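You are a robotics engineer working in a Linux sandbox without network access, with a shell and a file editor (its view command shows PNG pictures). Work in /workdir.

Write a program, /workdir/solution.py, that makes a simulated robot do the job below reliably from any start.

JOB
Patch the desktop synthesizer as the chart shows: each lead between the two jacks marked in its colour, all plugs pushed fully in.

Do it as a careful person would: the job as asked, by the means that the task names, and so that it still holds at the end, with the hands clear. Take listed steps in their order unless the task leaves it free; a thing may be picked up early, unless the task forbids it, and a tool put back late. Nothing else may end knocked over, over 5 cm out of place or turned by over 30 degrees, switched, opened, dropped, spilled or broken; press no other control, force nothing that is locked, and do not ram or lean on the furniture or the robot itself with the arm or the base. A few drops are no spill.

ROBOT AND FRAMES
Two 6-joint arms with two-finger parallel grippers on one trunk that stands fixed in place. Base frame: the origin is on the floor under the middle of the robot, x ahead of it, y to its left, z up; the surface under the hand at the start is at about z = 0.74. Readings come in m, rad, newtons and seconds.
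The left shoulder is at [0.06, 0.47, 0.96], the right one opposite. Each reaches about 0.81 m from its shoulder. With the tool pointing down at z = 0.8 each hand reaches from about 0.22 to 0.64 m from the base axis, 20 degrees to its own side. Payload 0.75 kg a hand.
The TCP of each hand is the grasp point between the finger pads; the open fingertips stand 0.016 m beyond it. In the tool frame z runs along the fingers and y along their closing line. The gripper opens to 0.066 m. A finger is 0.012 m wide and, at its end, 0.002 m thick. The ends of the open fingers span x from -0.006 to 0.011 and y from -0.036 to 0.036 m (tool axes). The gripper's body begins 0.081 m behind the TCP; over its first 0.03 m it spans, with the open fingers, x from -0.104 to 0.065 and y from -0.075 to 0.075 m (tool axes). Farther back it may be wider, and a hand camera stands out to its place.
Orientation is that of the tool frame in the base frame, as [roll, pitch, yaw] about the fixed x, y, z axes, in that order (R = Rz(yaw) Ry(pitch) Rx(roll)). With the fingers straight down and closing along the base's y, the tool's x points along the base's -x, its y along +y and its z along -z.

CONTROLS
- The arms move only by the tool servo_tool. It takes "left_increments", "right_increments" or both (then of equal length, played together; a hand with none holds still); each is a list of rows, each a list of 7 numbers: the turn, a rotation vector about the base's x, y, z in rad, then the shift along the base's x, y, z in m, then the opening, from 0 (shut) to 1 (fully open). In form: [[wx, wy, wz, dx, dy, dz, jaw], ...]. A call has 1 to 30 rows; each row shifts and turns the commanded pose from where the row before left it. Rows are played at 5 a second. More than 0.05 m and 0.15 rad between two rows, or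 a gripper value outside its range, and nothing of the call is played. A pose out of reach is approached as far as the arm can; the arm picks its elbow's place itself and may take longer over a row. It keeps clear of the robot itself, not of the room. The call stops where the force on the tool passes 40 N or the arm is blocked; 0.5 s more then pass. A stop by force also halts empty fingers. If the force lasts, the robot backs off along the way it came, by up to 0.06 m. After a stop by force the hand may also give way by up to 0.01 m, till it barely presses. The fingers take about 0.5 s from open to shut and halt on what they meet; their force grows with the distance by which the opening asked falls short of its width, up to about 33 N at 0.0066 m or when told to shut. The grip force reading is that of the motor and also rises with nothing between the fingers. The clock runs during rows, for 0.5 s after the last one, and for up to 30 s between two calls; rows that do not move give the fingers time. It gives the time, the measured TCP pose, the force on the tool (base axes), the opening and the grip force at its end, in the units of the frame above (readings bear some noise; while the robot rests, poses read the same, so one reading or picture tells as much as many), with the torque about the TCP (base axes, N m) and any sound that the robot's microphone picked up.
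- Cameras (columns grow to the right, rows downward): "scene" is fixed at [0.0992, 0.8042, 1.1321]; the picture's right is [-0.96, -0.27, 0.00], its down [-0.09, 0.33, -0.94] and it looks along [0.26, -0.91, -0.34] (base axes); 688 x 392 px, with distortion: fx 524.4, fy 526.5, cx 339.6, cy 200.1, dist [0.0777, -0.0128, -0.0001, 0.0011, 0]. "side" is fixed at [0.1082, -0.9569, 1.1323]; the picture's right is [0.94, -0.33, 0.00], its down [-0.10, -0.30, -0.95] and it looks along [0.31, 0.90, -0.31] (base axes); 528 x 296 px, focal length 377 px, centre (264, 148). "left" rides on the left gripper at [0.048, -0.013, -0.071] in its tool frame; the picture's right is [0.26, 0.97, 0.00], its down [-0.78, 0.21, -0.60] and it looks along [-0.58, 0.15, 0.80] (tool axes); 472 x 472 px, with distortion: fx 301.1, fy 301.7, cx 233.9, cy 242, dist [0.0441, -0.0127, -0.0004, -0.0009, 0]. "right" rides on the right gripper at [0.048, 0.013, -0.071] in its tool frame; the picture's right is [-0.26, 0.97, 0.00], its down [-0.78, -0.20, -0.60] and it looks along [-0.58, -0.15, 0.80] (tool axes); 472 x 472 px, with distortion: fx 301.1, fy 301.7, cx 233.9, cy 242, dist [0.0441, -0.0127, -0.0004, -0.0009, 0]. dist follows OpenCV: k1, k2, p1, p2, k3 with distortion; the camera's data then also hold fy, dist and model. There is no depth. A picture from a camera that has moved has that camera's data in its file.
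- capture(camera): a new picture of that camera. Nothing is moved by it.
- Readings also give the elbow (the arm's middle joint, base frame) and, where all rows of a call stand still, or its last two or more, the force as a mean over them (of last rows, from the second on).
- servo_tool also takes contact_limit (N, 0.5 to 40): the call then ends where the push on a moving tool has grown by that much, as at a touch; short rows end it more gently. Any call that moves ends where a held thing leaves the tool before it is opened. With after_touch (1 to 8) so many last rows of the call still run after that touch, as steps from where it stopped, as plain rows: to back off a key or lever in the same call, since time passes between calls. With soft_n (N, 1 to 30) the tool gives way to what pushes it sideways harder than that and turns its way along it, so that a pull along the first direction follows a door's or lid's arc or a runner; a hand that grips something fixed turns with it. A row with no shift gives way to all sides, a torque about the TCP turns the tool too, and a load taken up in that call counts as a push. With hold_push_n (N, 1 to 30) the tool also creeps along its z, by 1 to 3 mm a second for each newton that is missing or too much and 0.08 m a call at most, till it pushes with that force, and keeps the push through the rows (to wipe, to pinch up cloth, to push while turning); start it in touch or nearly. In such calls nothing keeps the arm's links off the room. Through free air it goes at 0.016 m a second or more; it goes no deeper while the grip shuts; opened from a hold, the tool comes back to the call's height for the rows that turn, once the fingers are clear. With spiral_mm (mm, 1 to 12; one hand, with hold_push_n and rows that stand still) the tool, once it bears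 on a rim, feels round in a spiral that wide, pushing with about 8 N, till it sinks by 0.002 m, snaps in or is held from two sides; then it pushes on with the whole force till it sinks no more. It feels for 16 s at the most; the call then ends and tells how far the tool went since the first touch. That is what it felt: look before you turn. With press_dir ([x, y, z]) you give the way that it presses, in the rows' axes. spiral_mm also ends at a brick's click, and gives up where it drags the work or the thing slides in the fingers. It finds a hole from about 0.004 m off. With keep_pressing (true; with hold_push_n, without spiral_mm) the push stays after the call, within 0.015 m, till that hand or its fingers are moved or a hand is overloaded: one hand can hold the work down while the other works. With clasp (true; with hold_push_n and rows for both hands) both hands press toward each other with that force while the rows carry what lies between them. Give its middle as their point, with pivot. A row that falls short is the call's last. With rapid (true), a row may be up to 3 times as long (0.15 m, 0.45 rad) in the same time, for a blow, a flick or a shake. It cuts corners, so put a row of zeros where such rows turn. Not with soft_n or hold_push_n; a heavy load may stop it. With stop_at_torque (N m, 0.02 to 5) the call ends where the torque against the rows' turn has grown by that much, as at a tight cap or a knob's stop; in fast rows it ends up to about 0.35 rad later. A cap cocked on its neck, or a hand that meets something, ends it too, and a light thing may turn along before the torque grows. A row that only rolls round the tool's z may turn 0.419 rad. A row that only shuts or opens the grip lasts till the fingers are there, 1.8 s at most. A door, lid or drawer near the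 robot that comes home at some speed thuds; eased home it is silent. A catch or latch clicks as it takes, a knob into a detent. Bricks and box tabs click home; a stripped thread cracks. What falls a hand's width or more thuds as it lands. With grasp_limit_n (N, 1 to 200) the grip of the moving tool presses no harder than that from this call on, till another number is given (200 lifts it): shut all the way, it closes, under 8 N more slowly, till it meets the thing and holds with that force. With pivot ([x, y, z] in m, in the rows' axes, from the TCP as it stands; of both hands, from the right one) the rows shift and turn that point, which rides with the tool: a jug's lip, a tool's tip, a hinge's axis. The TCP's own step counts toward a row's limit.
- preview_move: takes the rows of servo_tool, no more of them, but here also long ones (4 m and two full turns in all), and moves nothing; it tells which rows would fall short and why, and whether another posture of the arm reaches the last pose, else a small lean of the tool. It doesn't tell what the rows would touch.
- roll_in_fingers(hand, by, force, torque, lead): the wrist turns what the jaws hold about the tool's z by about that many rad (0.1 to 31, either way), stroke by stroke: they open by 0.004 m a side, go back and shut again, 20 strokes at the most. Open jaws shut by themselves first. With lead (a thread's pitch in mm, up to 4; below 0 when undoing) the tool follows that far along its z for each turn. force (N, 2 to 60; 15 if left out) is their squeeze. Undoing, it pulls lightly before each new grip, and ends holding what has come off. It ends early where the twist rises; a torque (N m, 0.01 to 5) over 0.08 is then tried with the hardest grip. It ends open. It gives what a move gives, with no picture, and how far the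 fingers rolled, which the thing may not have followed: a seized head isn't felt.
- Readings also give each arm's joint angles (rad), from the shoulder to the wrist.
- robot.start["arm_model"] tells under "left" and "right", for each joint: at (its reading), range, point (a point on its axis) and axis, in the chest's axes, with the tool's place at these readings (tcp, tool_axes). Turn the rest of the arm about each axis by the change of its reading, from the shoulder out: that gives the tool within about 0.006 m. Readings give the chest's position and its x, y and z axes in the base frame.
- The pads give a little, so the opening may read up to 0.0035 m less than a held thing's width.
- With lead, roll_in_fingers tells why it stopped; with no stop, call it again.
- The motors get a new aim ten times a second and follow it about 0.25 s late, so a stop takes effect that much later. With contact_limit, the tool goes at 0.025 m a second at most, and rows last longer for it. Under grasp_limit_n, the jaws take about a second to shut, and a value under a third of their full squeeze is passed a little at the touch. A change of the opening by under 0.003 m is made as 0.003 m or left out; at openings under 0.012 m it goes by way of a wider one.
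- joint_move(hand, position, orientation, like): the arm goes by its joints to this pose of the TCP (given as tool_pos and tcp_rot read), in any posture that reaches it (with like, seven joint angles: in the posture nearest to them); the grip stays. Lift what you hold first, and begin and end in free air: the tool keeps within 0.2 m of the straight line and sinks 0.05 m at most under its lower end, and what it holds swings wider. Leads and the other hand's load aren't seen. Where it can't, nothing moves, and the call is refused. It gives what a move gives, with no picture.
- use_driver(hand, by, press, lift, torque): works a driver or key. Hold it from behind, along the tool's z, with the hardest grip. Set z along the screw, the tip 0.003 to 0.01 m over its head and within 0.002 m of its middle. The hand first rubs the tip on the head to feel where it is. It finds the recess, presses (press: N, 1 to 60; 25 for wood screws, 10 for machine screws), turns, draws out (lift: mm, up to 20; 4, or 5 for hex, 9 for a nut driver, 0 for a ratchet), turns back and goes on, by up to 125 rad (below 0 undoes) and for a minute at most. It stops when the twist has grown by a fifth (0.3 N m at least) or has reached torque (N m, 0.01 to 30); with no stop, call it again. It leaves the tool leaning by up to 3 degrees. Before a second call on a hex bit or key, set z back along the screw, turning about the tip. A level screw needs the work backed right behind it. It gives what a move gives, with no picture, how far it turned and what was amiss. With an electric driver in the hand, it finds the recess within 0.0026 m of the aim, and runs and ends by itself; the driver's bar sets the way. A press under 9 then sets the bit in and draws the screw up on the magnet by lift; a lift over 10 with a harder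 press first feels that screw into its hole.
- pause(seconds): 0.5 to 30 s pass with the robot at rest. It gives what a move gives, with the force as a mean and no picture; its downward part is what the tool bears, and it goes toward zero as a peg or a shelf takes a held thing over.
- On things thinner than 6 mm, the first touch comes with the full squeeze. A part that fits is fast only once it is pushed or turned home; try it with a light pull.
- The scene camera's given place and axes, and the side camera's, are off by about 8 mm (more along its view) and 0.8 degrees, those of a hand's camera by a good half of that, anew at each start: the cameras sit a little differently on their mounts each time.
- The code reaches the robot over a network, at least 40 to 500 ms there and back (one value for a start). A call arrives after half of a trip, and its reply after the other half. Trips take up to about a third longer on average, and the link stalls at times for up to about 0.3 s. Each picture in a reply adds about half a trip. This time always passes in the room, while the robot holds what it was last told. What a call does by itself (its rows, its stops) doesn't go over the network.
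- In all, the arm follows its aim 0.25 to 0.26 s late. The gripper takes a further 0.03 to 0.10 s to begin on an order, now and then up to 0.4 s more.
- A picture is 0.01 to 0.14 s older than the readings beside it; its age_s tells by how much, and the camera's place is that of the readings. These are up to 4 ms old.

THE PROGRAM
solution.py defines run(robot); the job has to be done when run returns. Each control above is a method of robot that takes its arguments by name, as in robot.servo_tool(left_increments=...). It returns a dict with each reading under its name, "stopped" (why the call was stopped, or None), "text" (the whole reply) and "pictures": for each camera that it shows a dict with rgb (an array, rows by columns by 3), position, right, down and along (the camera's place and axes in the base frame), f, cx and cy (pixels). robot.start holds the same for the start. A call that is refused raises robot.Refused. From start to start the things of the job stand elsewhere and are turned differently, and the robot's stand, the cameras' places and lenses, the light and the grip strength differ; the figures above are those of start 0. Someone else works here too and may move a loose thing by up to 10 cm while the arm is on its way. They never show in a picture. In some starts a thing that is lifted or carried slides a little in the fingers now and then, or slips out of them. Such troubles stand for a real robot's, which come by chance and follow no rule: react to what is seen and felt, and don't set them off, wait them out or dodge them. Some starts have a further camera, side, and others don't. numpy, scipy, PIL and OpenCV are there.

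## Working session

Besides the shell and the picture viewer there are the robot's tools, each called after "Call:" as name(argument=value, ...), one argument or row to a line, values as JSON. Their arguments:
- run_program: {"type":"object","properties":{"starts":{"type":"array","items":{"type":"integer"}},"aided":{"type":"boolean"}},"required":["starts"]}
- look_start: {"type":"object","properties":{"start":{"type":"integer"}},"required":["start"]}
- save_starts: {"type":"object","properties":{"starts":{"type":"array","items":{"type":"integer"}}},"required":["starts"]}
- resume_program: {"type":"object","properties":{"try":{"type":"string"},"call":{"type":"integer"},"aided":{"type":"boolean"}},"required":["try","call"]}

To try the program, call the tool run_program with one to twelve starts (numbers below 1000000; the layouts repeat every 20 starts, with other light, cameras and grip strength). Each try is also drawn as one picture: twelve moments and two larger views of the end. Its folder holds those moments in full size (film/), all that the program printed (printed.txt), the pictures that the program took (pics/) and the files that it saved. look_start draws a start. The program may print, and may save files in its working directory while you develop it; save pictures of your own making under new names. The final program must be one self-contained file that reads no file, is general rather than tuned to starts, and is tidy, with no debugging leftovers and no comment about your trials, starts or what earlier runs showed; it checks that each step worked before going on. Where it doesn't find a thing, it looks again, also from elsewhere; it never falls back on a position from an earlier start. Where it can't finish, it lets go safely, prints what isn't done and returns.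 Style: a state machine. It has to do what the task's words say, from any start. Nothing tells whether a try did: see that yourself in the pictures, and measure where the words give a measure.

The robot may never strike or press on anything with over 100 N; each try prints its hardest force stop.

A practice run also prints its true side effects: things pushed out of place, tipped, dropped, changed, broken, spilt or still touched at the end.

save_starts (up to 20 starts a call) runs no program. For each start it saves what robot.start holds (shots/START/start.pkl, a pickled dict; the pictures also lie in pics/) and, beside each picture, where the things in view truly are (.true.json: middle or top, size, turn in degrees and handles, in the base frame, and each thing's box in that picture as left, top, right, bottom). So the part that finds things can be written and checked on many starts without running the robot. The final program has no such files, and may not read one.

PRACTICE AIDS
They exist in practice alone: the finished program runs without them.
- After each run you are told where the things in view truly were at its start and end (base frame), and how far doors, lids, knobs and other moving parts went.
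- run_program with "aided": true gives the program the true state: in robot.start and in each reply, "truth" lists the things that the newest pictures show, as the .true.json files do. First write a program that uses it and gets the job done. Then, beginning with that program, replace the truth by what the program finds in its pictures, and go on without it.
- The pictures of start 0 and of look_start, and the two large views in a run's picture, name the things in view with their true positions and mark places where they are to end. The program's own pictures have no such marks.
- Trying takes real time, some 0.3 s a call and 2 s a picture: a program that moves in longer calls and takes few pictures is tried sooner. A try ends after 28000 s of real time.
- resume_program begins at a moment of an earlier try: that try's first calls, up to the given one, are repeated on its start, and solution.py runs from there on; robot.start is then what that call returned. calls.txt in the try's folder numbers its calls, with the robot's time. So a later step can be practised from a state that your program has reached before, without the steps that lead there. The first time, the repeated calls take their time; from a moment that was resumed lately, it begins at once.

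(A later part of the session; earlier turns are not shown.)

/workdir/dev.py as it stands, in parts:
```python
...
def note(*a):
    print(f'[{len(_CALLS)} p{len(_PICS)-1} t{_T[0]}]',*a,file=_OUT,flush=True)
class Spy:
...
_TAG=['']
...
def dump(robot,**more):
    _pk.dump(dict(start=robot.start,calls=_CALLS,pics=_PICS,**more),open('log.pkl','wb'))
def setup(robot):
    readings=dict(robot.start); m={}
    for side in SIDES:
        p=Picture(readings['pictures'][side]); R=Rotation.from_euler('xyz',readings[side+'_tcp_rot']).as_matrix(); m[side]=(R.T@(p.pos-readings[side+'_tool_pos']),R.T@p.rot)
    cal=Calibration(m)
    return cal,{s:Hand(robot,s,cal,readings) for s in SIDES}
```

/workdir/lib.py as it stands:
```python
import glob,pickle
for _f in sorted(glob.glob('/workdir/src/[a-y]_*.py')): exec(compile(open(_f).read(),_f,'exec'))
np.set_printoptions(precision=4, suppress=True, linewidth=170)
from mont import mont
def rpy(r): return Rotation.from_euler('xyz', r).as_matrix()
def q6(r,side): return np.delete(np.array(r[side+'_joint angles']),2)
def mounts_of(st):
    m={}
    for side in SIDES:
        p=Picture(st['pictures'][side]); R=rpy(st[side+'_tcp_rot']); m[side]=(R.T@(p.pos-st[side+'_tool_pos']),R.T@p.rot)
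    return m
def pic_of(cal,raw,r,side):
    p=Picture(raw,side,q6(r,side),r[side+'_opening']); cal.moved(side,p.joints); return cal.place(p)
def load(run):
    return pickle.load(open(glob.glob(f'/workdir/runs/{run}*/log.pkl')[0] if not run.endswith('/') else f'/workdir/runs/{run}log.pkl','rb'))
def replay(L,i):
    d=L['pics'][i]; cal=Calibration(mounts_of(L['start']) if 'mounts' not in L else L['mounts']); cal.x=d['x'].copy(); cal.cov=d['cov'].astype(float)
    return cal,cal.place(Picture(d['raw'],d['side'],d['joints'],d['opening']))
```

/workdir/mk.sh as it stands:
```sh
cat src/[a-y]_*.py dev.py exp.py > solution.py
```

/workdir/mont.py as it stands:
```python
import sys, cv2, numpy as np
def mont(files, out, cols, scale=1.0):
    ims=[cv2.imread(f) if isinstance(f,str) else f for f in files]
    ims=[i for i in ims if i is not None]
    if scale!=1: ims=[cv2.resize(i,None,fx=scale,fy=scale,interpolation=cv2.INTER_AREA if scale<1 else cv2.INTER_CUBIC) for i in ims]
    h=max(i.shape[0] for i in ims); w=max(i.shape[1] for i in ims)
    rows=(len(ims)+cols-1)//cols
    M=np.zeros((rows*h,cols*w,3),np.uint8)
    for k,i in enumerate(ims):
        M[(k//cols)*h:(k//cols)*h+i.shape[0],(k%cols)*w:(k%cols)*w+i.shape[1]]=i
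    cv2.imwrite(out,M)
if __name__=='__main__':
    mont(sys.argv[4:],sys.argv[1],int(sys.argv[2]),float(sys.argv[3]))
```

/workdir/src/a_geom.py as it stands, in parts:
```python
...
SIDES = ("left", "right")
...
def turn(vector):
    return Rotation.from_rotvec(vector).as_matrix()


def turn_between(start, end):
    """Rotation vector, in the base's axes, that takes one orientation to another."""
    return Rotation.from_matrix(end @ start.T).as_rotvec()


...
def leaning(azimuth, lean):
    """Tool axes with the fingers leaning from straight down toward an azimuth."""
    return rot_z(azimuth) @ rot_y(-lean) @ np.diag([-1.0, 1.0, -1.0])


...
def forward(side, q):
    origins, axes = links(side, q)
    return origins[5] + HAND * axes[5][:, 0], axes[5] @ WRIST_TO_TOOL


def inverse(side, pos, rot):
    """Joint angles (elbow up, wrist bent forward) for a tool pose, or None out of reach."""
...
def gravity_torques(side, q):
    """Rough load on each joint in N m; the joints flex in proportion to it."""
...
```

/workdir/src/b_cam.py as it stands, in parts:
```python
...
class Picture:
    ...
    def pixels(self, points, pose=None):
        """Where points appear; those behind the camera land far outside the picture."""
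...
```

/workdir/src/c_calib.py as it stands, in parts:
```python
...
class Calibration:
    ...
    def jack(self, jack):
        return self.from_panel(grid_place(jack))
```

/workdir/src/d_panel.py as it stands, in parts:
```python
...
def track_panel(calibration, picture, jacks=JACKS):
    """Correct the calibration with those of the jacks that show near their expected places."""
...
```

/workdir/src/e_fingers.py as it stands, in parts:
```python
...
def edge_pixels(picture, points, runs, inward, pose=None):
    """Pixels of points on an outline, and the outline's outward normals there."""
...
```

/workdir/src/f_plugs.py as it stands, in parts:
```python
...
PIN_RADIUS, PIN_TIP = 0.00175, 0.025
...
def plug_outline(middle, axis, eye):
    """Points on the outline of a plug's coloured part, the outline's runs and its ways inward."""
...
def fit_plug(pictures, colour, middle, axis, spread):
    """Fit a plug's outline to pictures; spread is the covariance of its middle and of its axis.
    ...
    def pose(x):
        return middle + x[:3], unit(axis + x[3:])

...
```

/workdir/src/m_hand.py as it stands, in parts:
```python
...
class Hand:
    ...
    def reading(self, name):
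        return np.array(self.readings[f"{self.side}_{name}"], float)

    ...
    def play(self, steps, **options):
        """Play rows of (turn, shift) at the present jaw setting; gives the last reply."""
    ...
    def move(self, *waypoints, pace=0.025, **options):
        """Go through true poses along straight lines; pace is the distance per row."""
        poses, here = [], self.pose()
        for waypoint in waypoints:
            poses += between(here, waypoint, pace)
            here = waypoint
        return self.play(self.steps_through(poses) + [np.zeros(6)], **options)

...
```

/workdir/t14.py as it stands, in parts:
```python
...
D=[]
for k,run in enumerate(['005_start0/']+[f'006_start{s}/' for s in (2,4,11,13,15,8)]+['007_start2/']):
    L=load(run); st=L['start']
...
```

```bash
cd /workdir && cat > t15.py <<'E'
from lib import *
import sys
L=load(sys.argv[1]); st=L['start']
for side in sys.argv[2:]:
    pos,R=np.array(st[side+'_tool_pos']),rpy(st[side+'_tcp_rot']); qc=inverse(side,pos,R); last=np.zeros(6); q=qc.copy()
    for i,(n,kw,rep) in enumerate(L['calls']):
        if n!='servo_tool' or side+'_increments' not in kw: continue
        hist=[qc]
        for r in kw[side+'_increments']:
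            R=turn(r[:3])@R; pos=pos+r[3:6]; x=inverse(side,pos,R); hist.append(x if x is not None else hist[-1])
        hist=np.array(hist); qc=hist[-1]
        qn=inverse(side,np.array(rep[side+'_tool_pos']),rpy(rep[side+'_tcp_rot']))
        f=lambda v:' '.join(f'{x:5.0f}' for x in v*1000)
        print(i+1,len(hist),'dq',f(qn-q),'| e',f(qc-qn),'| dp',f(pos-rep[side+'_tool_pos']),'F',rep[side+'_ft_force']); q=qn
E
python3 t15.py 007 left; python3 t15.py 006_start13/ left
```

```text
2 6 dq   109   313  -470  -103    96   366 | e    -1     5    -9     4     6     1 | dp    -0    -1    -0 F [-7.4, 11.8, -5.5]
4 9 dq    89  -234   699  -406  -762  -212 | e     6   -17    -2   -10     6    10 | dp    -1    -1    10 F [5.5, -9.9, -0.7]
6 11 dq  -430   550  -965   726  1020  -340 | e     3    22   -38     2    23     2 | dp    -0    -2    -1 F [-13.6, 10.8, -2.3]
8 9 dq  -238  -166   732    62  -196  -382 | e     5    18   -13   -15     7    -3 | dp     0     1    -5 F [4.0, -1.7, 1.9]
10 5 dq   101   -35   186    37  -171    56 | e     3    -7   -11    -3     3    -3 | dp     3    -3     4 F [10.0, -4.7, -4.4]
12 3 dq   -10    45   -14    -7   -32   -42 | e    -1    23   -29    -6     5    -5 | dp     5    -1    -5 F [-7.2, 4.2, 3.8]
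14 6 dq     0    36    -7     6   -24    -7 | e     3    24   -32    -4    11    -1 | dp     3    -2    -4 F [-7.4, 5.2, 2.8]
16 3 dq    -0     8    -4     0     2    -1 | e     6    27   -33   -14     8     7 | dp     4    -2    -6 F [-8.2, 4.9, 5.8]
18 3 dq     1     1    -2    -0     1     0 | e     5    25   -30   -14     7     7 | dp     4    -1    -6 F [-5.7, 3.1, 6.4]
20 5 dq    -0  -118    17   -10   102    47 | e     5    -5   -13    -9    10     1 | dp     2    -2     4 F [7.7, -4.8, -4.2]
23 21 dq   353  -347   412 -1740 -1280  1233 | e     9    11    -3    -2    12     4 | dp    -2    -2    -4 F [0.7, -0.6, 2.1]
27 6 dq     1    67    44  -369    13   388 | e     8    14    -8    42    23   -39 | dp     0     1    -5 F [1.4, -1.2, 2.2]
29 5 dq   -11    54     3  -117     7   123 | e     5    15    -5    24    24   -16 | dp     1     2    -5 F [1.7, -0.5, 1.4]
2 8 dq   -29   404  -383  -105   -75   225 | e    -3    28   -53     3    21     7 | dp     4    -4     1 F [-7.7, 12.0, -5.0]
4 9 dq    60    16   277  -339  -626  -330 | e     2   -12   -28    -5    18    -5 | dp     2    -3    17 F [7.3, -13.5, -0.1]
6 8 dq  -281   280  -564   464   687  -148 | e     4    45   -88     1    44     3 | dp     1    -5     0 F [-11.9, 11.9, -3.7]
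8 8 dq  -247  -180   503   235    67  -276 | e     7   -11   -14    -4     9    -3 | dp     1    -3     9 F [11.6, -7.1, -1.5]
10 6 dq   -36   238  -101    62    45   -70 | e     3    26   -59    -0    32     5 | dp     5    -4     2 F [-10.7, 6.2, 1.6]
11 3 dq     0     1    -1     0     1     0 | e     3    25   -58    -0    31     5 | dp     5    -4     2 F [-11.3, 6.8, 0.8]
13 3 dq    -0    -1     2     0    -3    -1 | e     3    26   -60    -0    34     6 | dp     5    -4     2 F [-6.4, 3.2, 2.7]
15 3 dq    -0     1    -1    -0     0    -0 | e     3    26   -59    -0    34     6 | dp     5    -4     2 F [-7.0, 3.6, 1.9]
17 14 dq   -80 -1261  1058  -334  -406   -51 | e     9    -1    10   -12   -10    10 | dp    -0     0    -3 F [5.7, -3.1, 2.3]
```

```bash
cd /workdir && cat > t16.py <<'E'
from lib import *
def jac(side,q):
    p,R=forward(side,q); J=np.zeros((6,6))
    for j in range(6):
        d=np.zeros(6); d[j]=1e-6; p2,R2=forward(side,q+d); J[:,j]=np.r_[p2-p,turn_between(R,R2)]/1e-6
    return J
D=[]
for k,run in enumerate(['005_start0/']+[f'006_start{s}/' for s in (2,4,11,13,15,8)]+['007_start2/']):
    L=load(run); st=L['start']
    for side in SIDES:
        pos,R=np.array(st[side+'_tool_pos']),rpy(st[side+'_tcp_rot']); qc=inverse(side,pos,R); last=np.zeros(6); q=qc.copy(); tp=None
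        for n,kw,rep in L['calls']:
            if n!='servo_tool' or side+'_increments' not in kw: continue
            hist=[qc]
            for r in kw[side+'_increments']:
                R=turn(r[:3])@R; pos=pos+r[3:6]; x=inverse(side,pos,R); hist.append(x if x is not None else hist[-1])
            hist=np.array(hist); qc=hist[-1]
            qn=inverse(side,np.array(rep[side+'_tool_pos']),rpy(rep[side+'_tcp_rot']))
            W=np.array([.004,.014,.009,.005,.004,.005])*1.3
            for a,b in zip(hist,hist[1:]): last=np.clip(last+(b-a)/W,-1,1)
            J=jac(side,qn); tau=-J.T@np.r_[rep[side+'_ft_force'],rep[side+'_moment']]
            if abs(hist[-1]-hist[0]).max()>1e-4: D.append(np.r_[k,side=='right',qc-qn,last,gravity_torques(side,qn),qn,tau,np.linalg.inv(J).ravel()])
D=np.array(D); np.save('D.npy',D)
for j in range(6):
    g=D[:,14+j]; s=D[:,8+j]; m=abs(s)>.99
    A=np.c_[np.ones(len(D)),g,s,s*abs(g)][m]; y=D[m,26+j]
    c=np.linalg.lstsq(A,y,rcond=None)[0]; r=y-A@c
    print(j,m.sum(),c.round(3),r.std().round(3),np.percentile(r,[5,25,50,75,95]).round(2))
    out=[]
    for k in range(8):
        for sd in (0,1):
            mm=(D[m,0]==k)&(D[m,1]==sd)
            if mm.sum()>4:
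                cc=np.linalg.lstsq(A[mm][:,[2]],r[mm],rcond=None)[0]; out.append((*cc,(r[mm]-A[mm][:,[2]]@cc).std()))
    print(np.array(out).T.round(2))
# e = tau/K + g*c + Jinv*offset(run)
keys=sorted(set(map(tuple,D[:,:2]))); rows=[];y=[]
for d in D:
    Ji=d[32:].reshape(6,6); kk=keys.index(tuple(d[:2]))
    for j in range(6):
        r=np.zeros(12+6*len(keys)); r[j]=d[26+j]; r[6+j]=d[14+j]; r[12+6*kk:18+6*kk]=Ji[j]; rows.append(r); y.append(d[2+j])
A=np.array(rows);y=np.array(y); c=np.linalg.lstsq(np.vstack([A,.05*np.eye(A.shape[1])]),np.r_[y,np.zeros(A.shape[1])],rcond=None)[0]
print('1/K',c[:6],'sag',c[6:12]); print((y-A@c).reshape(-1,6).std(0)); print((c[12:].reshape(-1,6)*1000).round(1))
E
python3 t16.py
```

```text
0 107 [0.019 0.    0.2   0.   ] 0.635 [-0.84 -0.34 -0.04  0.27  0.89]
[[-0.3  -0.11 -0.17  0.13  0.06  0.2  -0.12 -0.09 -0.15  0.26  0.37 -0.12 -0.23  0.11 -0.03]
 [ 0.53  0.25  0.45  0.59  0.45  0.72  0.6   0.48  0.45  0.62  0.73  0.43  0.5   0.94  0.48]]
1 110 [ 1.658 -0.212  1.488 -0.169] 0.596 [-1.01 -0.29  0.    0.23  1.05]
[[-0.04  0.02 -0.32  0.04 -0.12  0.01  0.57  0.04 -0.56 -0.12  0.36 -0.01 -0.06 -0.22  0.3 ]
 [ 0.33  0.49  0.42  0.48  0.41  0.45  1.22  0.46  0.46  0.42  0.33  0.2   0.24  0.29  0.77]]
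2 112 [ 0.571 -0.196  1.835  0.144] 0.57 [-0.93 -0.31 -0.05  0.28  0.97]
[[-0.1  -0.58  0.53 -0.1   0.35  0.04 -0.27 -0.31  0.76  0.1  -0.4   0.01  0.15  0.18 -0.01]
 [ 0.35  0.51  0.35  0.37  0.25  0.3   0.33  0.39  0.39  0.34  0.55  0.28  0.14  0.3   0.64]]
3 102 [0.054 0.457 0.055 0.817] 0.171 [-0.26 -0.11 -0.01  0.12  0.29]
[[-0.03  0.01 -0.01  0.07  0.02 -0.03 -0.02  0.14 -0.06 -0.03 -0.02 -0.07  0.06  0.07 -0.09]
 [ 0.2   0.2   0.16  0.16  0.19  0.11  0.21  0.16  0.16  0.13  0.13  0.1   0.1   0.15  0.12]]
4 111 [ 0.167  2.027 -2.2    5.304] 1.43 [-1.91 -1.06 -0.13  0.85  2.3 ]
[[ 0.08  0.41 -0.48 -0.05 -0.38 -0.66  1.29  0.12  0.02 -0.34 -0.22 -0.27 -0.22 -0.32  0.46]
 [ 0.9   0.57  1.22  1.21  1.3   1.35  1.83  0.78  2.22  1.17  1.23  1.28  1.23  1.15  1.59]]
5 107 [-0.014  1.375  0.013 -2.519] 0.028 [-0.05 -0.01 -0.    0.02  0.04]
[[ 0.01 -0.01 -0.01 -0.   -0.   -0.01  0.    0.01  0.   -0.    0.03 -0.01  0.    0.01 -0.01]
 [ 0.01  0.03  0.    0.02  0.03  0.02  0.02  0.02  0.03  0.03  0.02  0.03  0.02  0.03  0.02]]
1/K [-0.0003 -0.0075  0.0041 -0.0038 -0.0026 -0.025 ] sag [ 0.     -0.0012 -0.0013 -0.0073 -0.009   0.0114]
[0.0032 0.0116 0.007  0.0057 0.0049 0.008 ]
[[  1.2   1.6  -5.3   9.2   9.8   3. ]
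 [  0.7   0.3  -4.2 -11.7   2.9  -5.9]
 [  0.2   1.4  -4.6  12.3   7.3  -0.3]
 [  0.9  -0.7  -4.2  -6.    3.3  -6.4]
 [  2.   -0.1  -3.6   9.1   0.7  -1.2]
 [  0.7  -0.7  -4.6  -6.    5.2  -5. ]
 [ -0.1  -1.5  -9.2  14.    9.6  -3.9]
 [  1.   -0.3  -1.9  -6.2   4.8  -4.8]
 [  1.4  -2.3  -2.8   9.6   5.1  -0.3]
 [  1.1  -0.4  -1.   -7.2  -1.5   0.2]
 [  0.7   0.3  -3.4   7.6   7.3  -1.5]
 [  1.6   0.2  -4.1 -10.2  -0.3  -2.4]
 [  0.    0.9  -3.1   6.4   7.6  -0.1]
 [  0.7  -0.4  -4.3 -10.5   1.5  -2.1]
 [  0.9   0.7  -8.5  16.2   6.9   5.8]
 [ -1.5  -2.5  -4.6  -6.8   9.5   1.1]]
```

```bash
cd /workdir && cat > exp.py <<'E'
PICK=np.radians(40)
def run(robot):
    robot=Spy(robot)
    try:
        readings=dict(robot.start)
        L=_pk.load(open('/workdir/runs/007_start2/log.pkl','rb'))
        for n,k,r in L['calls']: 
            if n=='servo_tool': readings.update(r)
        class R0: start=L['start']
        cal,H=setup(R0); h=H['left']; h.robot=robot; h.readings=readings
        cal.x,cal.cov,h.trail,ml,al=_pk.load(open('/workdir/runs/007_start2/state.pkl','rb')); h.jaw=0
        def go(h,pose,**k):
            r=h.move(pose,**k); p,R=h.pose(); tip=p+R@(ml+PIN_TIP*al)-cal.jack((0,1))
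            note('tip',(tip*1000).round(1),'rot',np.degrees(turn_between(pose[1],R)).round(1),'F',h.reading('ft_force'),'q',h.joints,[l for l in r['text'].split('\n') if 'sound' in l or 'click' in l])
        def look(h,tag): _TAG[0]=tag; return h.look()
        az=-0.5; R=leaning(az,np.pi/2-PICK); jack=cal.jack((0,1))
        def over(z): return jack+[0,0,z]-R@(ml+PIN_TIP*al),R
        for z in (.006,.005,.004,.003,.003,.003,.002):
            go(h,over(z),pace=.01)
        look(h,'over')
        for z in (0,-.003,-.006,-.01,-.014,-.018,-.022,-.026):
            h.play([np.r_[0,0,0,0,0,-.002]]*2+[np.zeros(6)]*2); p,Rr=h.pose(); tip=p+Rr@(ml+PIN_TIP*al)-jack
            note('tip',(tip*1000).round(1),'rot',np.degrees(turn_between(R,Rr)).round(1),'F',h.reading('ft_force'),[k for k in robot.last if k not in readings or 'sound' in k],robot.last['text'][-100:].replace('\n','|'))
            look(h,'push'); note([(t['centre'],t['tilt']) for t in robot.truth if t['name']=='red patch plug'])
    except Exception: note(_tb.format_exc()); print(_tb.format_exc())
    dump(robot,mounts=cal.mounts)
E
sh mk.sh
```

```text
(no output)
```

Call:
resume_program(
  try="007_start2",
  call=31,
  aided=true,
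)

```text
start 2: the program ran to its end; ended at 67 s after 24 calls; force stops 0; side effects: patch red b is still touched; picture: runs/008_start2/film.png
truly, at the start (base frame, m): green patch lead middle [0.47, 0.312, 0.751]; green patch plug middle [0.34, 0.331, 0.755], turned -91.0 degrees; green patch plug middle [0.339, 0.296, 0.755], turned -91.0 degrees; red patch lead middle [0.469, 0.242, 0.751]; red patch plug middle [0.339, 0.261, 0.755], turned -91.0 degrees; red patch plug middle [0.338, 0.226, 0.755], turned -91.0 degrees; white patch lead middle [0.469, 0.172, 0.751]; white patch plug middle [0.338, 0.191, 0.755], turned -91.0 degrees; white patch plug middle [0.338, 0.156, 0.755], turned -91.0 degrees; yellow patch lead middle [0.464, -0.248, 0.751]; yellow patch plug middle [0.333, -0.229, 0.755], turned -91.0 degrees; yellow patch plug middle [0.333, -0.264, 0.755], turned -91.0 degrees; orange patch lead middle [0.463, -0.318, 0.751]; orange patch plug middle [0.332, -0.299, 0.755], turned -91.0 degrees; orange patch plug middle [0.332, -0.334, 0.755], turned -91.0 degrees; blue patch lead middle [0.462, -0.388, 0.751]
truly, at the end (base frame, m): green patch lead middle [0.47, 0.312, 0.751]; green patch plug middle [0.34, 0.331, 0.755], turned -91.0 degrees; green patch plug middle [0.339, 0.296, 0.755], turned -91.0 degrees; red patch lead middle [0.49, 0.16, 0.793]; red patch plug middle [0.342, 0.27, 0.755], turned 57.0 degrees; red patch plug middle [0.462, 0.083, 0.813], turned -127.0 degrees; white patch lead middle [0.468, 0.172, 0.751]; white patch plug middle [0.338, 0.191, 0.755], turned -91.0 degrees; white patch plug middle [0.338, 0.156, 0.755], turned -91.0 degrees; yellow patch lead middle [0.463, -0.248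, 0.751]; yellow patch plug middle [0.333, -0.229, 0.755], turned -91.0 degrees; yellow patch plug middle [0.332, -0.264, 0.755], turned -91.0 degrees; orange patch lead middle [0.463, -0.318, 0.751]; orange patch plug middle [0.332, -0.299, 0.755], turned -91.0 degrees; orange patch plug middle [0.332, -0.334, 0.755], turned -91.0 degrees; blue patch lead middle [0.462, -0.388, 0.751]
```

```bash
cd /workdir && cat runs/008_start2/out.txt; cat > zoom.py <<'E'
from lib import *
import sys
L=load(sys.argv[1]); I=[int(a) for a in sys.argv[4:]] or range(len(L['pics']))
ims=[]
for i in I:
    im=np.ascontiguousarray(L['pics'][i]['raw']['rgb'][30:260,150:330,::-1]).astype(np.uint8); cv2.putText(im,f"{i}",(5,im.shape[0]-8),0,.6,(255,0,255),2); ims.append(im)
mont(ims,'v/a.png',int(sys.argv[2]),float(sys.argv[3]))
E
python3 zoom.py 008 5 1.5
```

```text
[1 p-1 t41.0] tip [-0.5 -1.1  6.3] rot [-0.2 -0.3 -0. ] F [ 0.8 -0.8  2.4] q [ 0.8855  0.5101  1.9267 -1.9822  0.3324  2.2051] []
[2 p-1 t42.4] tip [-0.4  1.8  3.3] rot [ 0.5  0.1 -0.1] F [-4.7  5.5  2.2] q [ 0.881   0.5128  1.9263 -1.96    0.325   2.1751] []
[3 p-1 t43.7] tip [2.9 0.  6.5] rot [-0.3 -0.4  0.6] F [-2.5  3.3  3.4] q [ 0.8808  0.5132  1.92   -1.9747  0.3346  2.2017] []
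[4 p-1 t45.1] tip [-3.2  0.2  0.4] rot [ 0.1  0.4 -0.3] F [ 1.3 -0.9  0.3] q [ 0.8846  0.517   1.9306 -1.9928  0.3232  2.2155] []
[5 p-1 t46.3] tip [ 0.6 -0.8  3.7] rot [ 0.1  0.  -0.1] F [-3.8  4.4  1.5] q [ 0.8826  0.5169  1.9182 -1.9671  0.3251  2.1853] []
[6 p-1 t47.6] tip [0.2 0.8 2.8] rot [-0.3 -0.3 -0. ] F [ 2.2 -2.6 -1. ] q [ 0.8813  0.516   1.9314 -2.0297  0.3336  2.2512] []
[7 p-1 t48.9] tip [ 1.3 -0.4  3.1] rot [-0.1  0.1  0.4] F [-4.4  6.2  3. ] q [ 0.8826  0.5188  1.9175 -1.9725  0.3288  2.1987] []
[9 p0 t51.0] tip [ 0.7 -1.  -0.5] rot [-0.2  0.2  0.2] F [-3.2  3.2  2.9] [] t position: [0.0001, 0.0001, 0.9601]|chest axes: [[1.0, 0.0, 0.0], [0.0, 1.0, 0.0], [0.0, 0.0, 1.0]]
[10 p1 t51.0] [([0.342, 0.27, 0.755], 90), ([0.454, 0.089, 0.816], 1)]
[11 p1 t53.1] tip [ 1.4 -2.3 -1.9] rot [-0.4 -0.1  0. ] F [-5.   5.   8.1] [] ition: [-0.0, 0.0001, 0.9601]|chest axes: [[1.0, 0.0, 0.0001], [0.0, 1.0, 0.0], [-0.0001, 0.0, 1.0]]
[12 p2 t53.1] [([0.342, 0.27, 0.755], 90), ([0.454, 0.088, 0.815], 1)]
[13 p2 t55.4] tip [ 2.5 -3.3 -2.3] rot [-0.4 -0.4 -0.1] F [-5.1  5.4 10.1] [] .0001, 0.0002, 0.9601]|chest axes: [[1.0, 0.0, 0.0002], [0.0, 1.0, -0.0001], [-0.0002, 0.0001, 1.0]]
[14 p3 t55.4] [([0.342, 0.27, 0.755], 90), ([0.455, 0.087, 0.815], 2)]
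[15 p3 t57.6] tip [ 3.9 -4.2 -2.8] rot [-0.5 -0.7  0. ] F [-7.   7.7 12.2] [] .0001, 0.0002, 0.9601]|chest axes: [[1.0, 0.0, 0.0003], [0.0, 1.0, -0.0001], [-0.0003, 0.0001, 1.0]]
[16 p4 t57.6] [([0.342, 0.27, 0.755], 90), ([0.456, 0.086, 0.814], 5)]
[17 p4 t59.8] tip [ 6.  -4.9 -3.4] rot [-0.6 -1.3 -0. ] F [-6.4  7.  15.4] [] on: [-0.0002, 0.0001, 0.9601]|chest axes: [[1.0, 0.0, 0.0003], [0.0, 1.0, 0.0], [-0.0003, 0.0, 1.0]]
[18 p5 t59.8] [([0.342, 0.27, 0.755], 90), ([0.457, 0.085, 0.814], 8)]
[19 p5 t62.0] tip [ 7.9 -6.2 -4. ] rot [-0.8 -1.6  0.1] F [-5.2  6.7 16.4] [] on: [-0.0001, 0.0001, 0.9601]|chest axes: [[1.0, 0.0, 0.0003], [0.0, 1.0, 0.0], [-0.0003, 0.0, 1.0]]
[20 p6 t62.0] [([0.342, 0.27, 0.755], 90), ([0.459, 0.084, 0.814], 11)]
[21 p6 t64.2] tip [10.1 -7.  -5. ] rot [-1.2 -2.   0.2] F [-3.4  4.9 16.5] [] on: [-0.0001, 0.0001, 0.9601]|chest axes: [[1.0, 0.0, 0.0003], [0.0, 1.0, 0.0], [-0.0003, 0.0, 1.0]]
[22 p7 t64.2] [([0.342, 0.27, 0.755], 90), ([0.46, 0.084, 0.814], 15)]
[23 p7 t66.4] tip [12.2 -8.3 -6.3] rot [-1.5 -2.2  0.3] F [-2.   2.8 17.4] [] on: [-0.0001, 0.0001, 0.9601]|chest axes: [[1.0, 0.0, 0.0002], [0.0, 1.0, 0.0], [-0.0002, 0.0, 1.0]]
[24 p8 t66.4] [([0.342, 0.27, 0.755], 90), ([0.462, 0.083, 0.813], 19)]
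```

View /workdir/v/a.png

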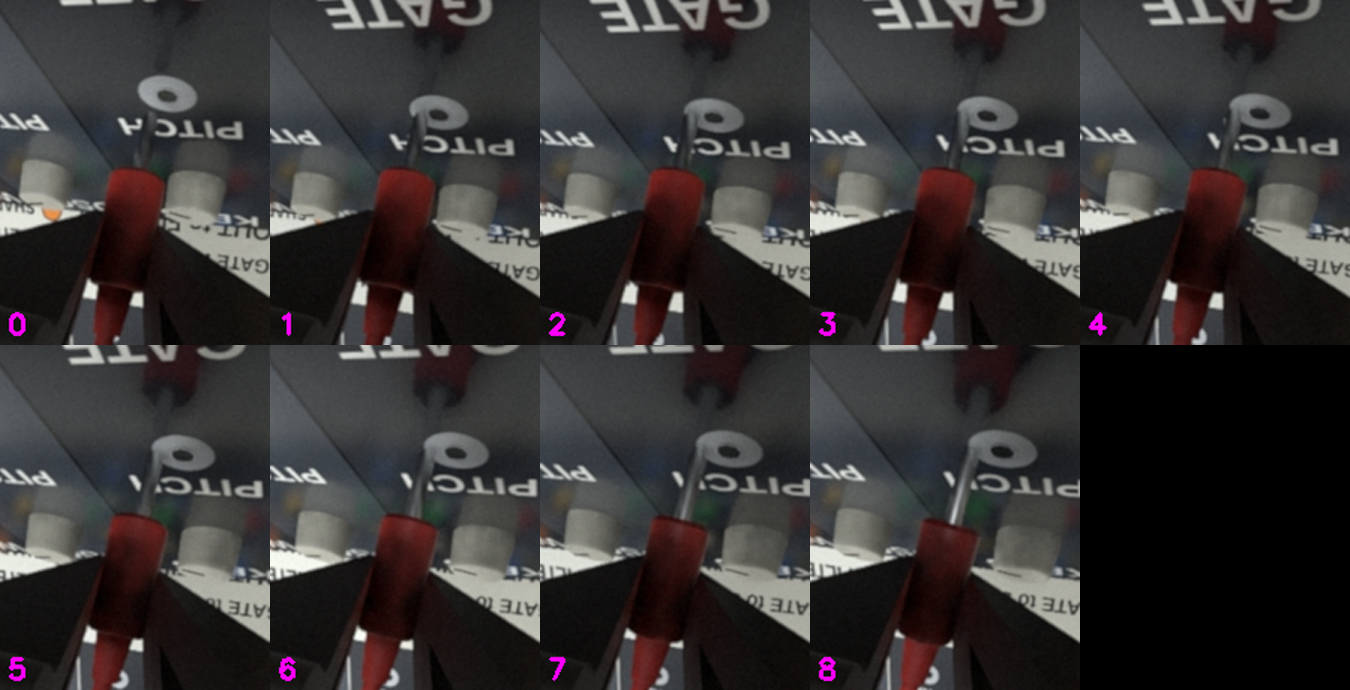

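```bash
cd /workdir && python3 - <<'E'
s=open('exp.py').read()
a=s.index("        for z in (.006"); b=s.index("    except")
s=s[:a]+'''        go(h,over(.004),pace=.01)
        look(h,'over')
        r=h.play([np.zeros(6)]*3,hold_push_n=20,spiral_mm=5,press_dir=[0,0,-1]); note(r['text'])
        p,Rr=h.pose(); tip=p+Rr@(ml+PIN_TIP*al)-jack
        note('tip',(tip*1000).round(1),'rot',np.degrees(turn_between(R,Rr)).round(1),'F',h.reading('ft_force'))
        look(h,'push'); note([(t['centre'],t['tilt']) for t in robot.truth if t['name']=='red patch plug'])
'''+s[b:]
open('exp.py','w').write(s)
E
sh mk.sh
cat > t17.py <<'E'
from lib import *
L=load('008'); _,_,_,ml,al=pickle.load(open('runs/007_start2/state.pkl','rb')); ims=[]
for i in (0,1,4):
    cal,p=replay(L,i); o=np.array([190,50]); sc=4
    im=cv2.resize(p.rgb[50:290,190:310,::-1].astype(np.uint8),None,fx=sc,fy=sc,interpolation=cv2.INTER_CUBIC); im=np.clip(im*1.6,0,255).astype(np.uint8)
    def dot(q,c): cv2.circle(im,tuple(np.round((q-o+.5)*sc-.5).astype(int)),2,c,-1)
    m,a=p.tool_pos+p.tool_rot@ml,p.tool_rot@al
    dot(p.pixels(cal.jack((0,1))),(255,0,0)); dot(p.pixels(m+PIN_TIP*a),(255,0,0))
    print(track_panel(cal,p)); m,a=p.tool_pos+p.tool_rot@ml,p.tool_rot@al
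    m2,a2,q=fit_plug([p],'red',m,a,np.diag(np.array([.002,.002,.002,.1,.1,.1])**2))
    print(p.tool_rot.T@(m2-p.tool_pos),ml,p.tool_rot.T@a2,al,q,(m2+PIN_TIP*a2-cal.jack((0,1)))*1000)
    dot(p.pixels(cal.jack((0,1))),(0,255,0)); dot(p.pixels(m2+PIN_TIP*a2),(0,255,0))
    for q in edge_pixels(p,*plug_outline(m2,a2,p.pos))[0]: dot(q,(0,255,0))
    ims.append(im)
mont(ims,'v/a.png',3)
E
python3 t17.py
```

```text
[(0, 1), (1, 1), (2, 1)]
[0.0036 0.0004 0.0193] [0.0065 0.0005 0.0107] [ 0.7661 -0.0032  0.6427] [ 0.7642 -0.0009  0.6449] 0.8636363636363636 [ 7.5465 -5.5077  1.1744]
[(0, 1), (1, 1), (2, 1)]
[0.0035 0.0005 0.0194] [0.0065 0.0005 0.0107] [ 0.7707 -0.0025  0.6372] [ 0.7642 -0.0009  0.6449] 0.8636363636363636 [ 6.8087 -6.3811 -2.2991]
[(0, 1), (1, 1), (2, 1)]
[0.0036 0.0005 0.0191] [0.0065 0.0005 0.0107] [0.7665 0.0106 0.6421] [ 0.7642 -0.0009  0.6449] 0.8636363636363636 [10.0526 -9.4149 -3.5152]
```

View /workdir/v/a.png

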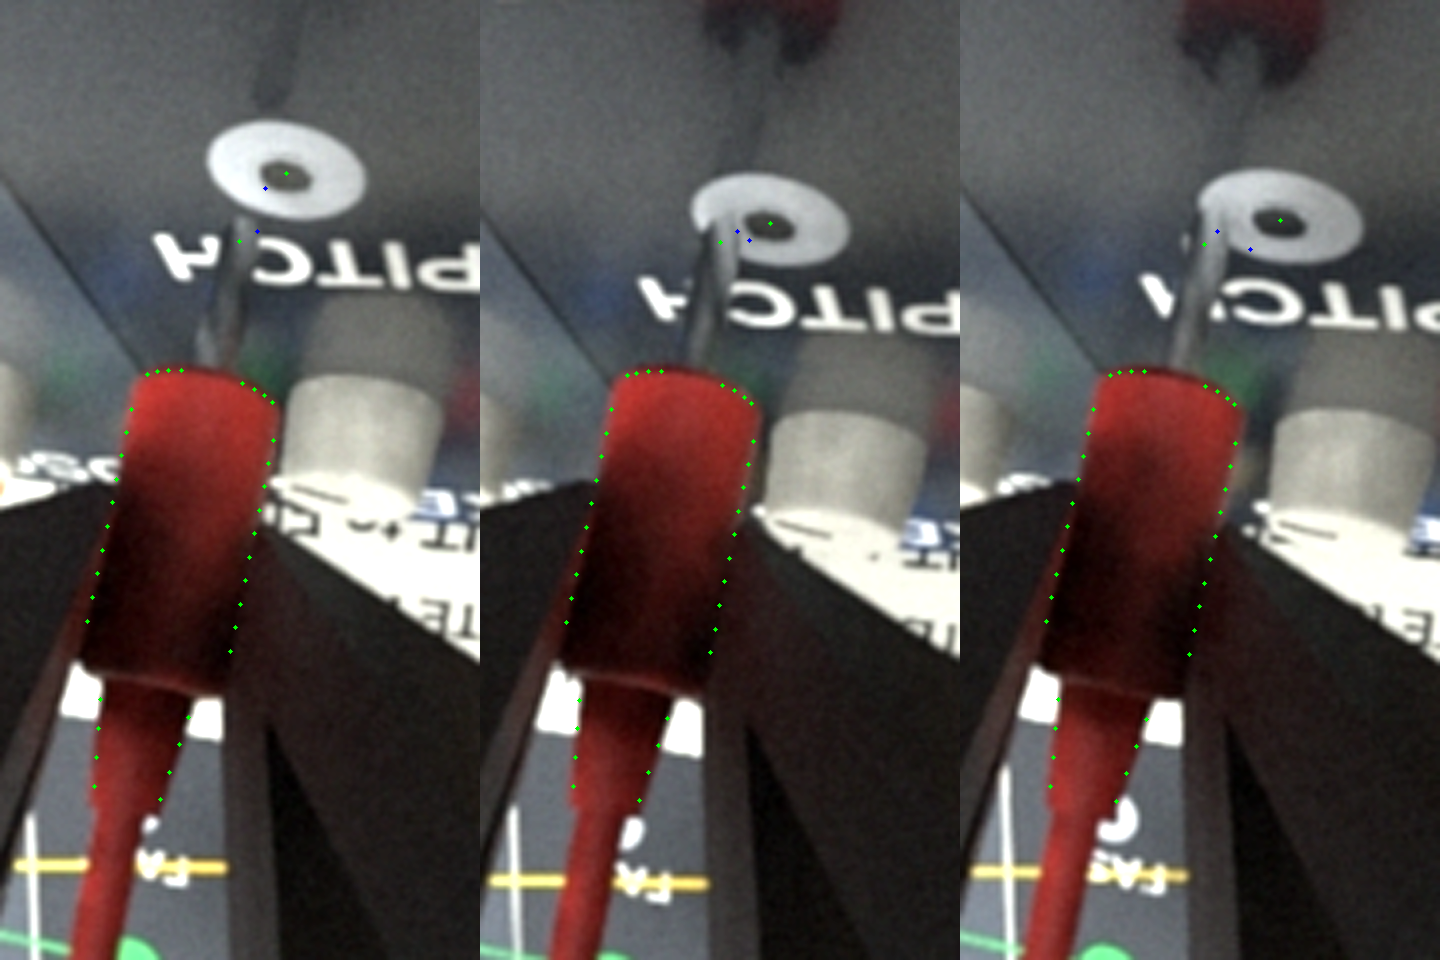

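Call:
resume_program(
  try="007_start2",
  call=31,
  aided=true,
)

```text
start 2: the program ran to its end; ended at 60 s after 4 calls; force stops 0; side effects: patch red b is still touched; picture: runs/009_start2/film.png
truly, at the start (base frame, m): green patch lead middle [0.47, 0.312, 0.751]; green patch plug middle [0.34, 0.331, 0.755], turned -91.0 degrees; green patch plug middle [0.339, 0.296, 0.755], turned -91.0 degrees; red patch lead middle [0.469, 0.242, 0.751]; red patch plug middle [0.339, 0.261, 0.755], turned -91.0 degrees; red patch plug middle [0.338, 0.226, 0.755], turned -91.0 degrees; white patch lead middle [0.469, 0.172, 0.751]; white patch plug middle [0.338, 0.191, 0.755], turned -91.0 degrees; white patch plug middle [0.338, 0.156, 0.755], turned -91.0 degrees; yellow patch lead middle [0.464, -0.248, 0.751]; yellow patch plug middle [0.333, -0.229, 0.755], turned -91.0 degrees; yellow patch plug middle [0.333, -0.264, 0.755], turned -91.0 degrees; orange patch lead middle [0.463, -0.318, 0.751]; orange patch plug middle [0.332, -0.299, 0.755], turned -91.0 degrees; orange patch plug middle [0.332, -0.334, 0.755], turned -91.0 degrees; blue patch lead middle [0.462, -0.388, 0.751]
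truly, at the end (base frame, m): green patch lead middle [0.47, 0.312, 0.751]; green patch plug middle [0.34, 0.331, 0.755], turned -91.0 degrees; green patch plug middle [0.339, 0.296, 0.755], turned -91.0 degrees; red patch lead middle [0.484, 0.162, 0.794]; red patch plug middle [0.342, 0.27, 0.755], turned 57.0 degrees; red patch plug middle [0.449, 0.092, 0.814], turned -128.0 degrees; white patch lead middle [0.468, 0.172, 0.751]; white patch plug middle [0.338, 0.191, 0.755], turned -91.0 degrees; white patch plug middle [0.338, 0.156, 0.755], turned -91.0 degrees; yellow patch lead middle [0.463, -0.248, 0.751]; yellow patch plug middle [0.333, -0.229, 0.755], turned -91.0 degrees; yellow patch plug middle [0.333, -0.264, 0.755], turned -91.0 degrees; orange patch lead middle [0.463, -0.318, 0.751]; orange patch plug middle [0.332, -0.299, 0.755], turned -91.0 degrees; orange patch plug middle [0.332, -0.334, 0.755], turned -91.0 degrees; blue patch lead middle [0.462, -0.388, 0.751]
```

```bash
cd /workdir && grep -v '^right\|^chest' runs/009_start2/out.txt; python3 zoom.py 009 5 1.5
```

```text
[1 p-1 t41.0] tip [-0.6 -1.   4.2] rot [-0.2 -0.2  0. ] F [ 0.8 -0.8  2.4] q [ 0.8855  0.5153  1.927  -1.9957  0.3347  2.2213] []
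[3 p0 t59.4] time: 59.4
left_tool_pos: [0.4418, 0.0954, 0.8277]
left_tcp_rot: [3.058, 0.903, 2.536]
left_ft_force: [-7.4, 6.1, 14.1]
left_mean force: [0.79, -0.31, 9.9]
left_moment: [0.08, -0.11, 0.06]
left_opening: 0.0107
left_finger_force: 32.7
left_joint angles: [0.887, 0.531, 0.0, 1.955, -2.161, 0.365, 2.374]
left_elbow: [0.1881, 0.313, 1.189]
left joints allow a turn about the tool's z of: [5.411, -0.698]
the left tool went since the first touch: [-0.0033, 0.0019, -0.0025]
[3 p0 t59.4] tip [-2.5  1.3 -3.8] rot [-0.5 -1.6 -0.8] F [-7.4  6.1 14.1]
[4 p1 t59.4] [([0.342, 0.27, 0.755], 90), ([0.449, 0.092, 0.814], 9)]
```

View /workdir/v/a.png

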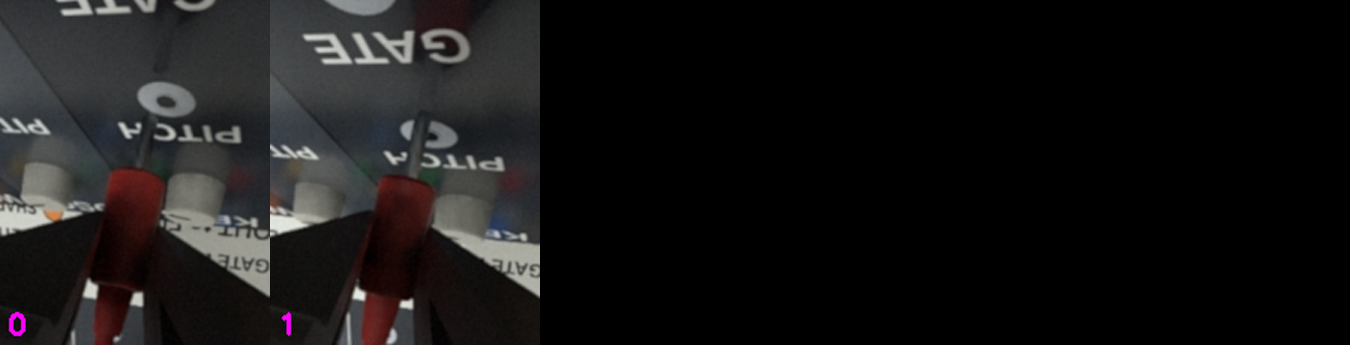

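```bash
cd /workdir && python3 - <<'E'
s=open('exp.py').read()
a=s.index("        go(h,over(.004)"); b=s.index("    except")
s=s[:a]+'''        R=leaning(-0.1,np.pi/2-PICK); jack=cal.jack((1,1))
        h.move(over(.06)); h.move(over(.04))
        q0=h.joints+h.trail; qc=q0.copy(); pat=np.array([1,1,-1,1,1,1.]); log=[]
        def to(v,still=1):
            nonlocal qc
            a=forward('left',qc); qc=q0+v*pat; b=forward('left',qc)
            h.play([np.r_[turn_between(a[1],b[1]),b[0]-a[0]]]+[np.zeros(6)]*still)
            log.append((v,h.joints)); note(f'{v*1000:5.0f}',((h.joints-q0)*pat*1000).round(1),h.reading('ft_force'),h.reading('moment'))
        to(-.03); to(0.0); to(0.0); look(h,'a'); to(0.0); to(0,10); look(h,'a')
        for v in np.arange(-4,-50,-4): to(v/1000)
        look(h,'a')
        for v in np.arange(-44,1,4): to(v/1000)
        look(h,'a')
        for v in np.arange(1,6): to(v/1000)
        to(-.048); look(h,'a'); to(0.0); look(h,'a')
'''+s[b:]
open('exp.py','w').write(s)
E
sh mk.sh
```

```text
(no output)
```

Call:
resume_program(
  try="007_start2",
  call=31,
)

```text
start 2: the program ran to its end; ended at 93 s after 44 calls; force stops 0; side effects: patch red b is still touched; picture: runs/010_start2/film.png
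truly, at the start (base frame, m): green patch lead middle [0.47, 0.312, 0.751]; green patch plug middle [0.34, 0.331, 0.755], turned -91.0 degrees; green patch plug middle [0.339, 0.296, 0.755], turned -91.0 degrees; red patch lead middle [0.469, 0.242, 0.751]; red patch plug middle [0.339, 0.261, 0.755], turned -91.0 degrees; red patch plug middle [0.338, 0.226, 0.755], turned -91.0 degrees; white patch lead middle [0.469, 0.172, 0.751]; white patch plug middle [0.338, 0.191, 0.755], turned -91.0 degrees; white patch plug middle [0.338, 0.156, 0.755], turned -91.0 degrees; yellow patch lead middle [0.464, -0.248, 0.751]; yellow patch plug middle [0.333, -0.229, 0.755], turned -91.0 degrees; yellow patch plug middle [0.333, -0.264, 0.755], turned -91.0 degrees; orange patch lead middle [0.463, -0.318, 0.751]; orange patch plug middle [0.332, -0.299, 0.755], turned -91.0 degrees; orange patch plug middle [0.332, -0.334, 0.755], turned -91.0 degrees; blue patch lead middle [0.462, -0.388, 0.751]
truly, at the end (base frame, m): green patch lead middle [0.47, 0.312, 0.751]; green patch plug middle [0.34, 0.331, 0.755], turned -91.0 degrees; green patch plug middle [0.339, 0.296, 0.755], turned -91.0 degrees; red patch lead middle [0.475, 0.144, 0.8]; red patch plug middle [0.339, 0.265, 0.755], turned -127.0 degrees; red patch plug middle [0.452, 0.049, 0.852], turned -101.0 degrees; white patch lead middle [0.468, 0.172, 0.751]; white patch plug middle [0.338, 0.191, 0.755], turned -91.0 degrees; white patch plug middle [0.338, 0.156, 0.755], turned -91.0 degrees; yellow patch lead middle [0.463, -0.248, 0.751]; yellow patch plug middle [0.333, -0.229, 0.755], turned -91.0 degrees; yellow patch plug middle [0.332, -0.264, 0.755], turned -91.0 degrees; orange patch lead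 middle [0.463, -0.318, 0.751]; orange patch plug middle [0.332, -0.299, 0.755], turned -91.0 degrees; orange patch plug middle [0.332, -0.334, 0.755], turned -91.0 degrees; blue patch lead middle [0.462, -0.388, 0.751]
```

```bash
cd /workdir && cut -d']' -f2- runs/010_start2/out.txt
```

```text
   -30 [-30.1 -13.7 -13.8 -13.1 -27.7 -36.4] [ 5.  -9.3 -3.6] [0.08 0.04 0.21]
     0 [ -0.8 -13.3  -6.7   7.5  -7.2 -11.3] [-3.5  7.5  0.8] [-0.12 -0.02 -0.19]
     0 [ -0.7 -12.9  -5.5   8.2  -6.8 -12.3] [-4.4  7.1  1.1] [-0.1   0.01 -0.18]
     0 [ -1.2 -13.1  -5.    8.6  -8.2 -12.7] [-3.7  6.7  0.5] [-0.07  0.   -0.18]
     0 [ -1.2 -13.5  -3.6  10.3  -7.4 -15. ] [-2.9  5.4  1.2] [-0.03 -0.01 -0.16]
    -4 [ -0.9 -11.4  -1.5   0.6  -5.7  -6.1] [-0.4  1.8  0.2] [-0.09  0.08  0.04]
    -8 [ -5.5 -11.8  -0.3   1.8  -6.   -9.6] [ 0.4 -1.1  0.4] [ 0.07 -0.01  0.17]
   -12 [ -7.4 -11.4   0.3   2.5  -8.3 -25.7] [ 1.2 -4.4 -1.3] [0.04 0.03 0.12]
   -16 [-13.5 -11.8  -1.5   0.1 -11.  -28.3] [ 1.6 -3.9 -1.8] [0.08 0.   0.14]
   -20 [-16.4 -12.5  -9.9 -16.2 -19.3 -24.5] [ 3.2 -7.2 -2.6] [0.1  0.03 0.2 ]
   -24 [-19.5 -12.4 -12.  -15.3 -19.3 -24.8] [ 3.6 -7.7 -4.2] [ 0.08 -0.05  0.17]
   -28 [-25.2 -13.2 -13.2 -13.5 -27.2 -40.1] [ 4.  -7.8 -3.9] [ 0.09 -0.02  0.19]
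   -32 [-31.2 -15.1 -14.9 -14.9 -29.9 -45. ] [ 4.5 -9.4 -4.7] [ 0.13 -0.08  0.13]
   -36 [-32.6 -21.6 -24.  -24.3 -35.5 -45.2] [  5.4 -10.3  -3.4] [0.07 0.02 0.21]
   -40 [-38.4 -25.5 -25.2 -22.9 -41.  -56.9] [ 4.8 -8.6 -4.6] [ 0.15 -0.09  0.11]
   -44 [-42.1 -29.4 -28.3 -23.3 -45.  -60.8] [ 4.3 -7.5 -3.7] [ 0.14 -0.08  0.1 ]
   -48 [-45.1 -30.4 -32.1 -36.6 -47.7 -61.1] [ 4.5 -9.  -4.2] [0.09 0.   0.23]
   -44 [-44.1 -30.9 -32.1 -32.  -46.1 -61.3] [ 4.6 -6.9 -4.2] [ 0.12 -0.1   0.11]
   -40 [-44.2 -32.8 -35.2 -23.8 -45.5 -58.5] [ 0.2 -0.1 -3.1] [-0.06 -0.01 -0.2 ]
   -36 [-39.8 -31.8 -32.6 -21.3 -41.2 -59.9] [ 0.7  1.1 -2.2] [-0.1  -0.02 -0.14]
   -32 [-35.5 -32.3 -32.  -21.7 -38.5 -54. ] [-1.5  2.2 -0.9] [-0.12  0.05 -0.13]
   -28 [-33.  -32.  -25.  -13.3 -32.8 -49.9] [-2.2  6.8 -1.3] [-0.09  0.   -0.18]
   -24 [-29.8 -31.3 -23.3 -10.8 -30.9 -45.2] [-3.4  6.6  0.2] [-0.13  0.04 -0.14]
   -20 [-25.8 -31.2 -17.   -3.  -22.9 -40. ] [-3.9  7.5  1.4] [-0.09  0.07 -0.19]
   -16 [-21.3 -31.3 -18.3  -4.2 -24.  -38. ] [-3.3  7.6  1.3] [-0.1   0.05 -0.18]
   -12 [-15.9 -24.7 -11.    2.2 -15.3 -33.5] [-3.7  6.9  1.8] [-0.09  0.04 -0.17]
    -8 [-10.2 -20.4  -6.7   7.3  -9.  -29.2] [-4.3  7.   2.2] [-0.1   0.03 -0.16]
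    -4 [ -8.4 -18.1  -7.6   7.5  -9.3 -26.4] [-4.4  8.5  0.9] [-0.16  0.09 -0.15]
     0 [ -3.2 -12.5  -0.9  11.3  -2.6 -16.7] [-2.9  7.3  1.6] [-0.1   0.02 -0.2 ]
     1 [ -3.  -11.8   0.7  12.3  -2.1 -18. ] [-3.3  6.3  1.5] [-0.07  0.01 -0.19]
     2 [ -1.4 -10.5   1.4  13.9   0.2 -16.5] [-3.3  8.3  1.5] [-0.08 -0.02 -0.18]
     3 [ -0.5  -9.8   1.2  12.7  -1.  -15.7] [-4.   8.6  1.4] [-0.08  0.01 -0.18]
     4 [  0.2  -8.9   2.9  12.7   0.8 -12.5] [-3.2  4.8  1.4] [-0.07  0.06 -0.05]
     5 [  2.   -8.2   5.9  15.3   3.1 -14.5] [-2.6  5.9  0.8] [-0.12  0.05 -0.16]
   -48 [-50.  -34.6 -40.5 -40.4 -50.6 -51.8] [ 5.8 -8.5 -4.3] [ 0.06 -0.02  0.17]
     0 [  1.2 -14.4  -6.    4.8  -6.1 -10.3] [-3.7  8.4  1.3] [-0.09 -0.02 -0.2 ]
```

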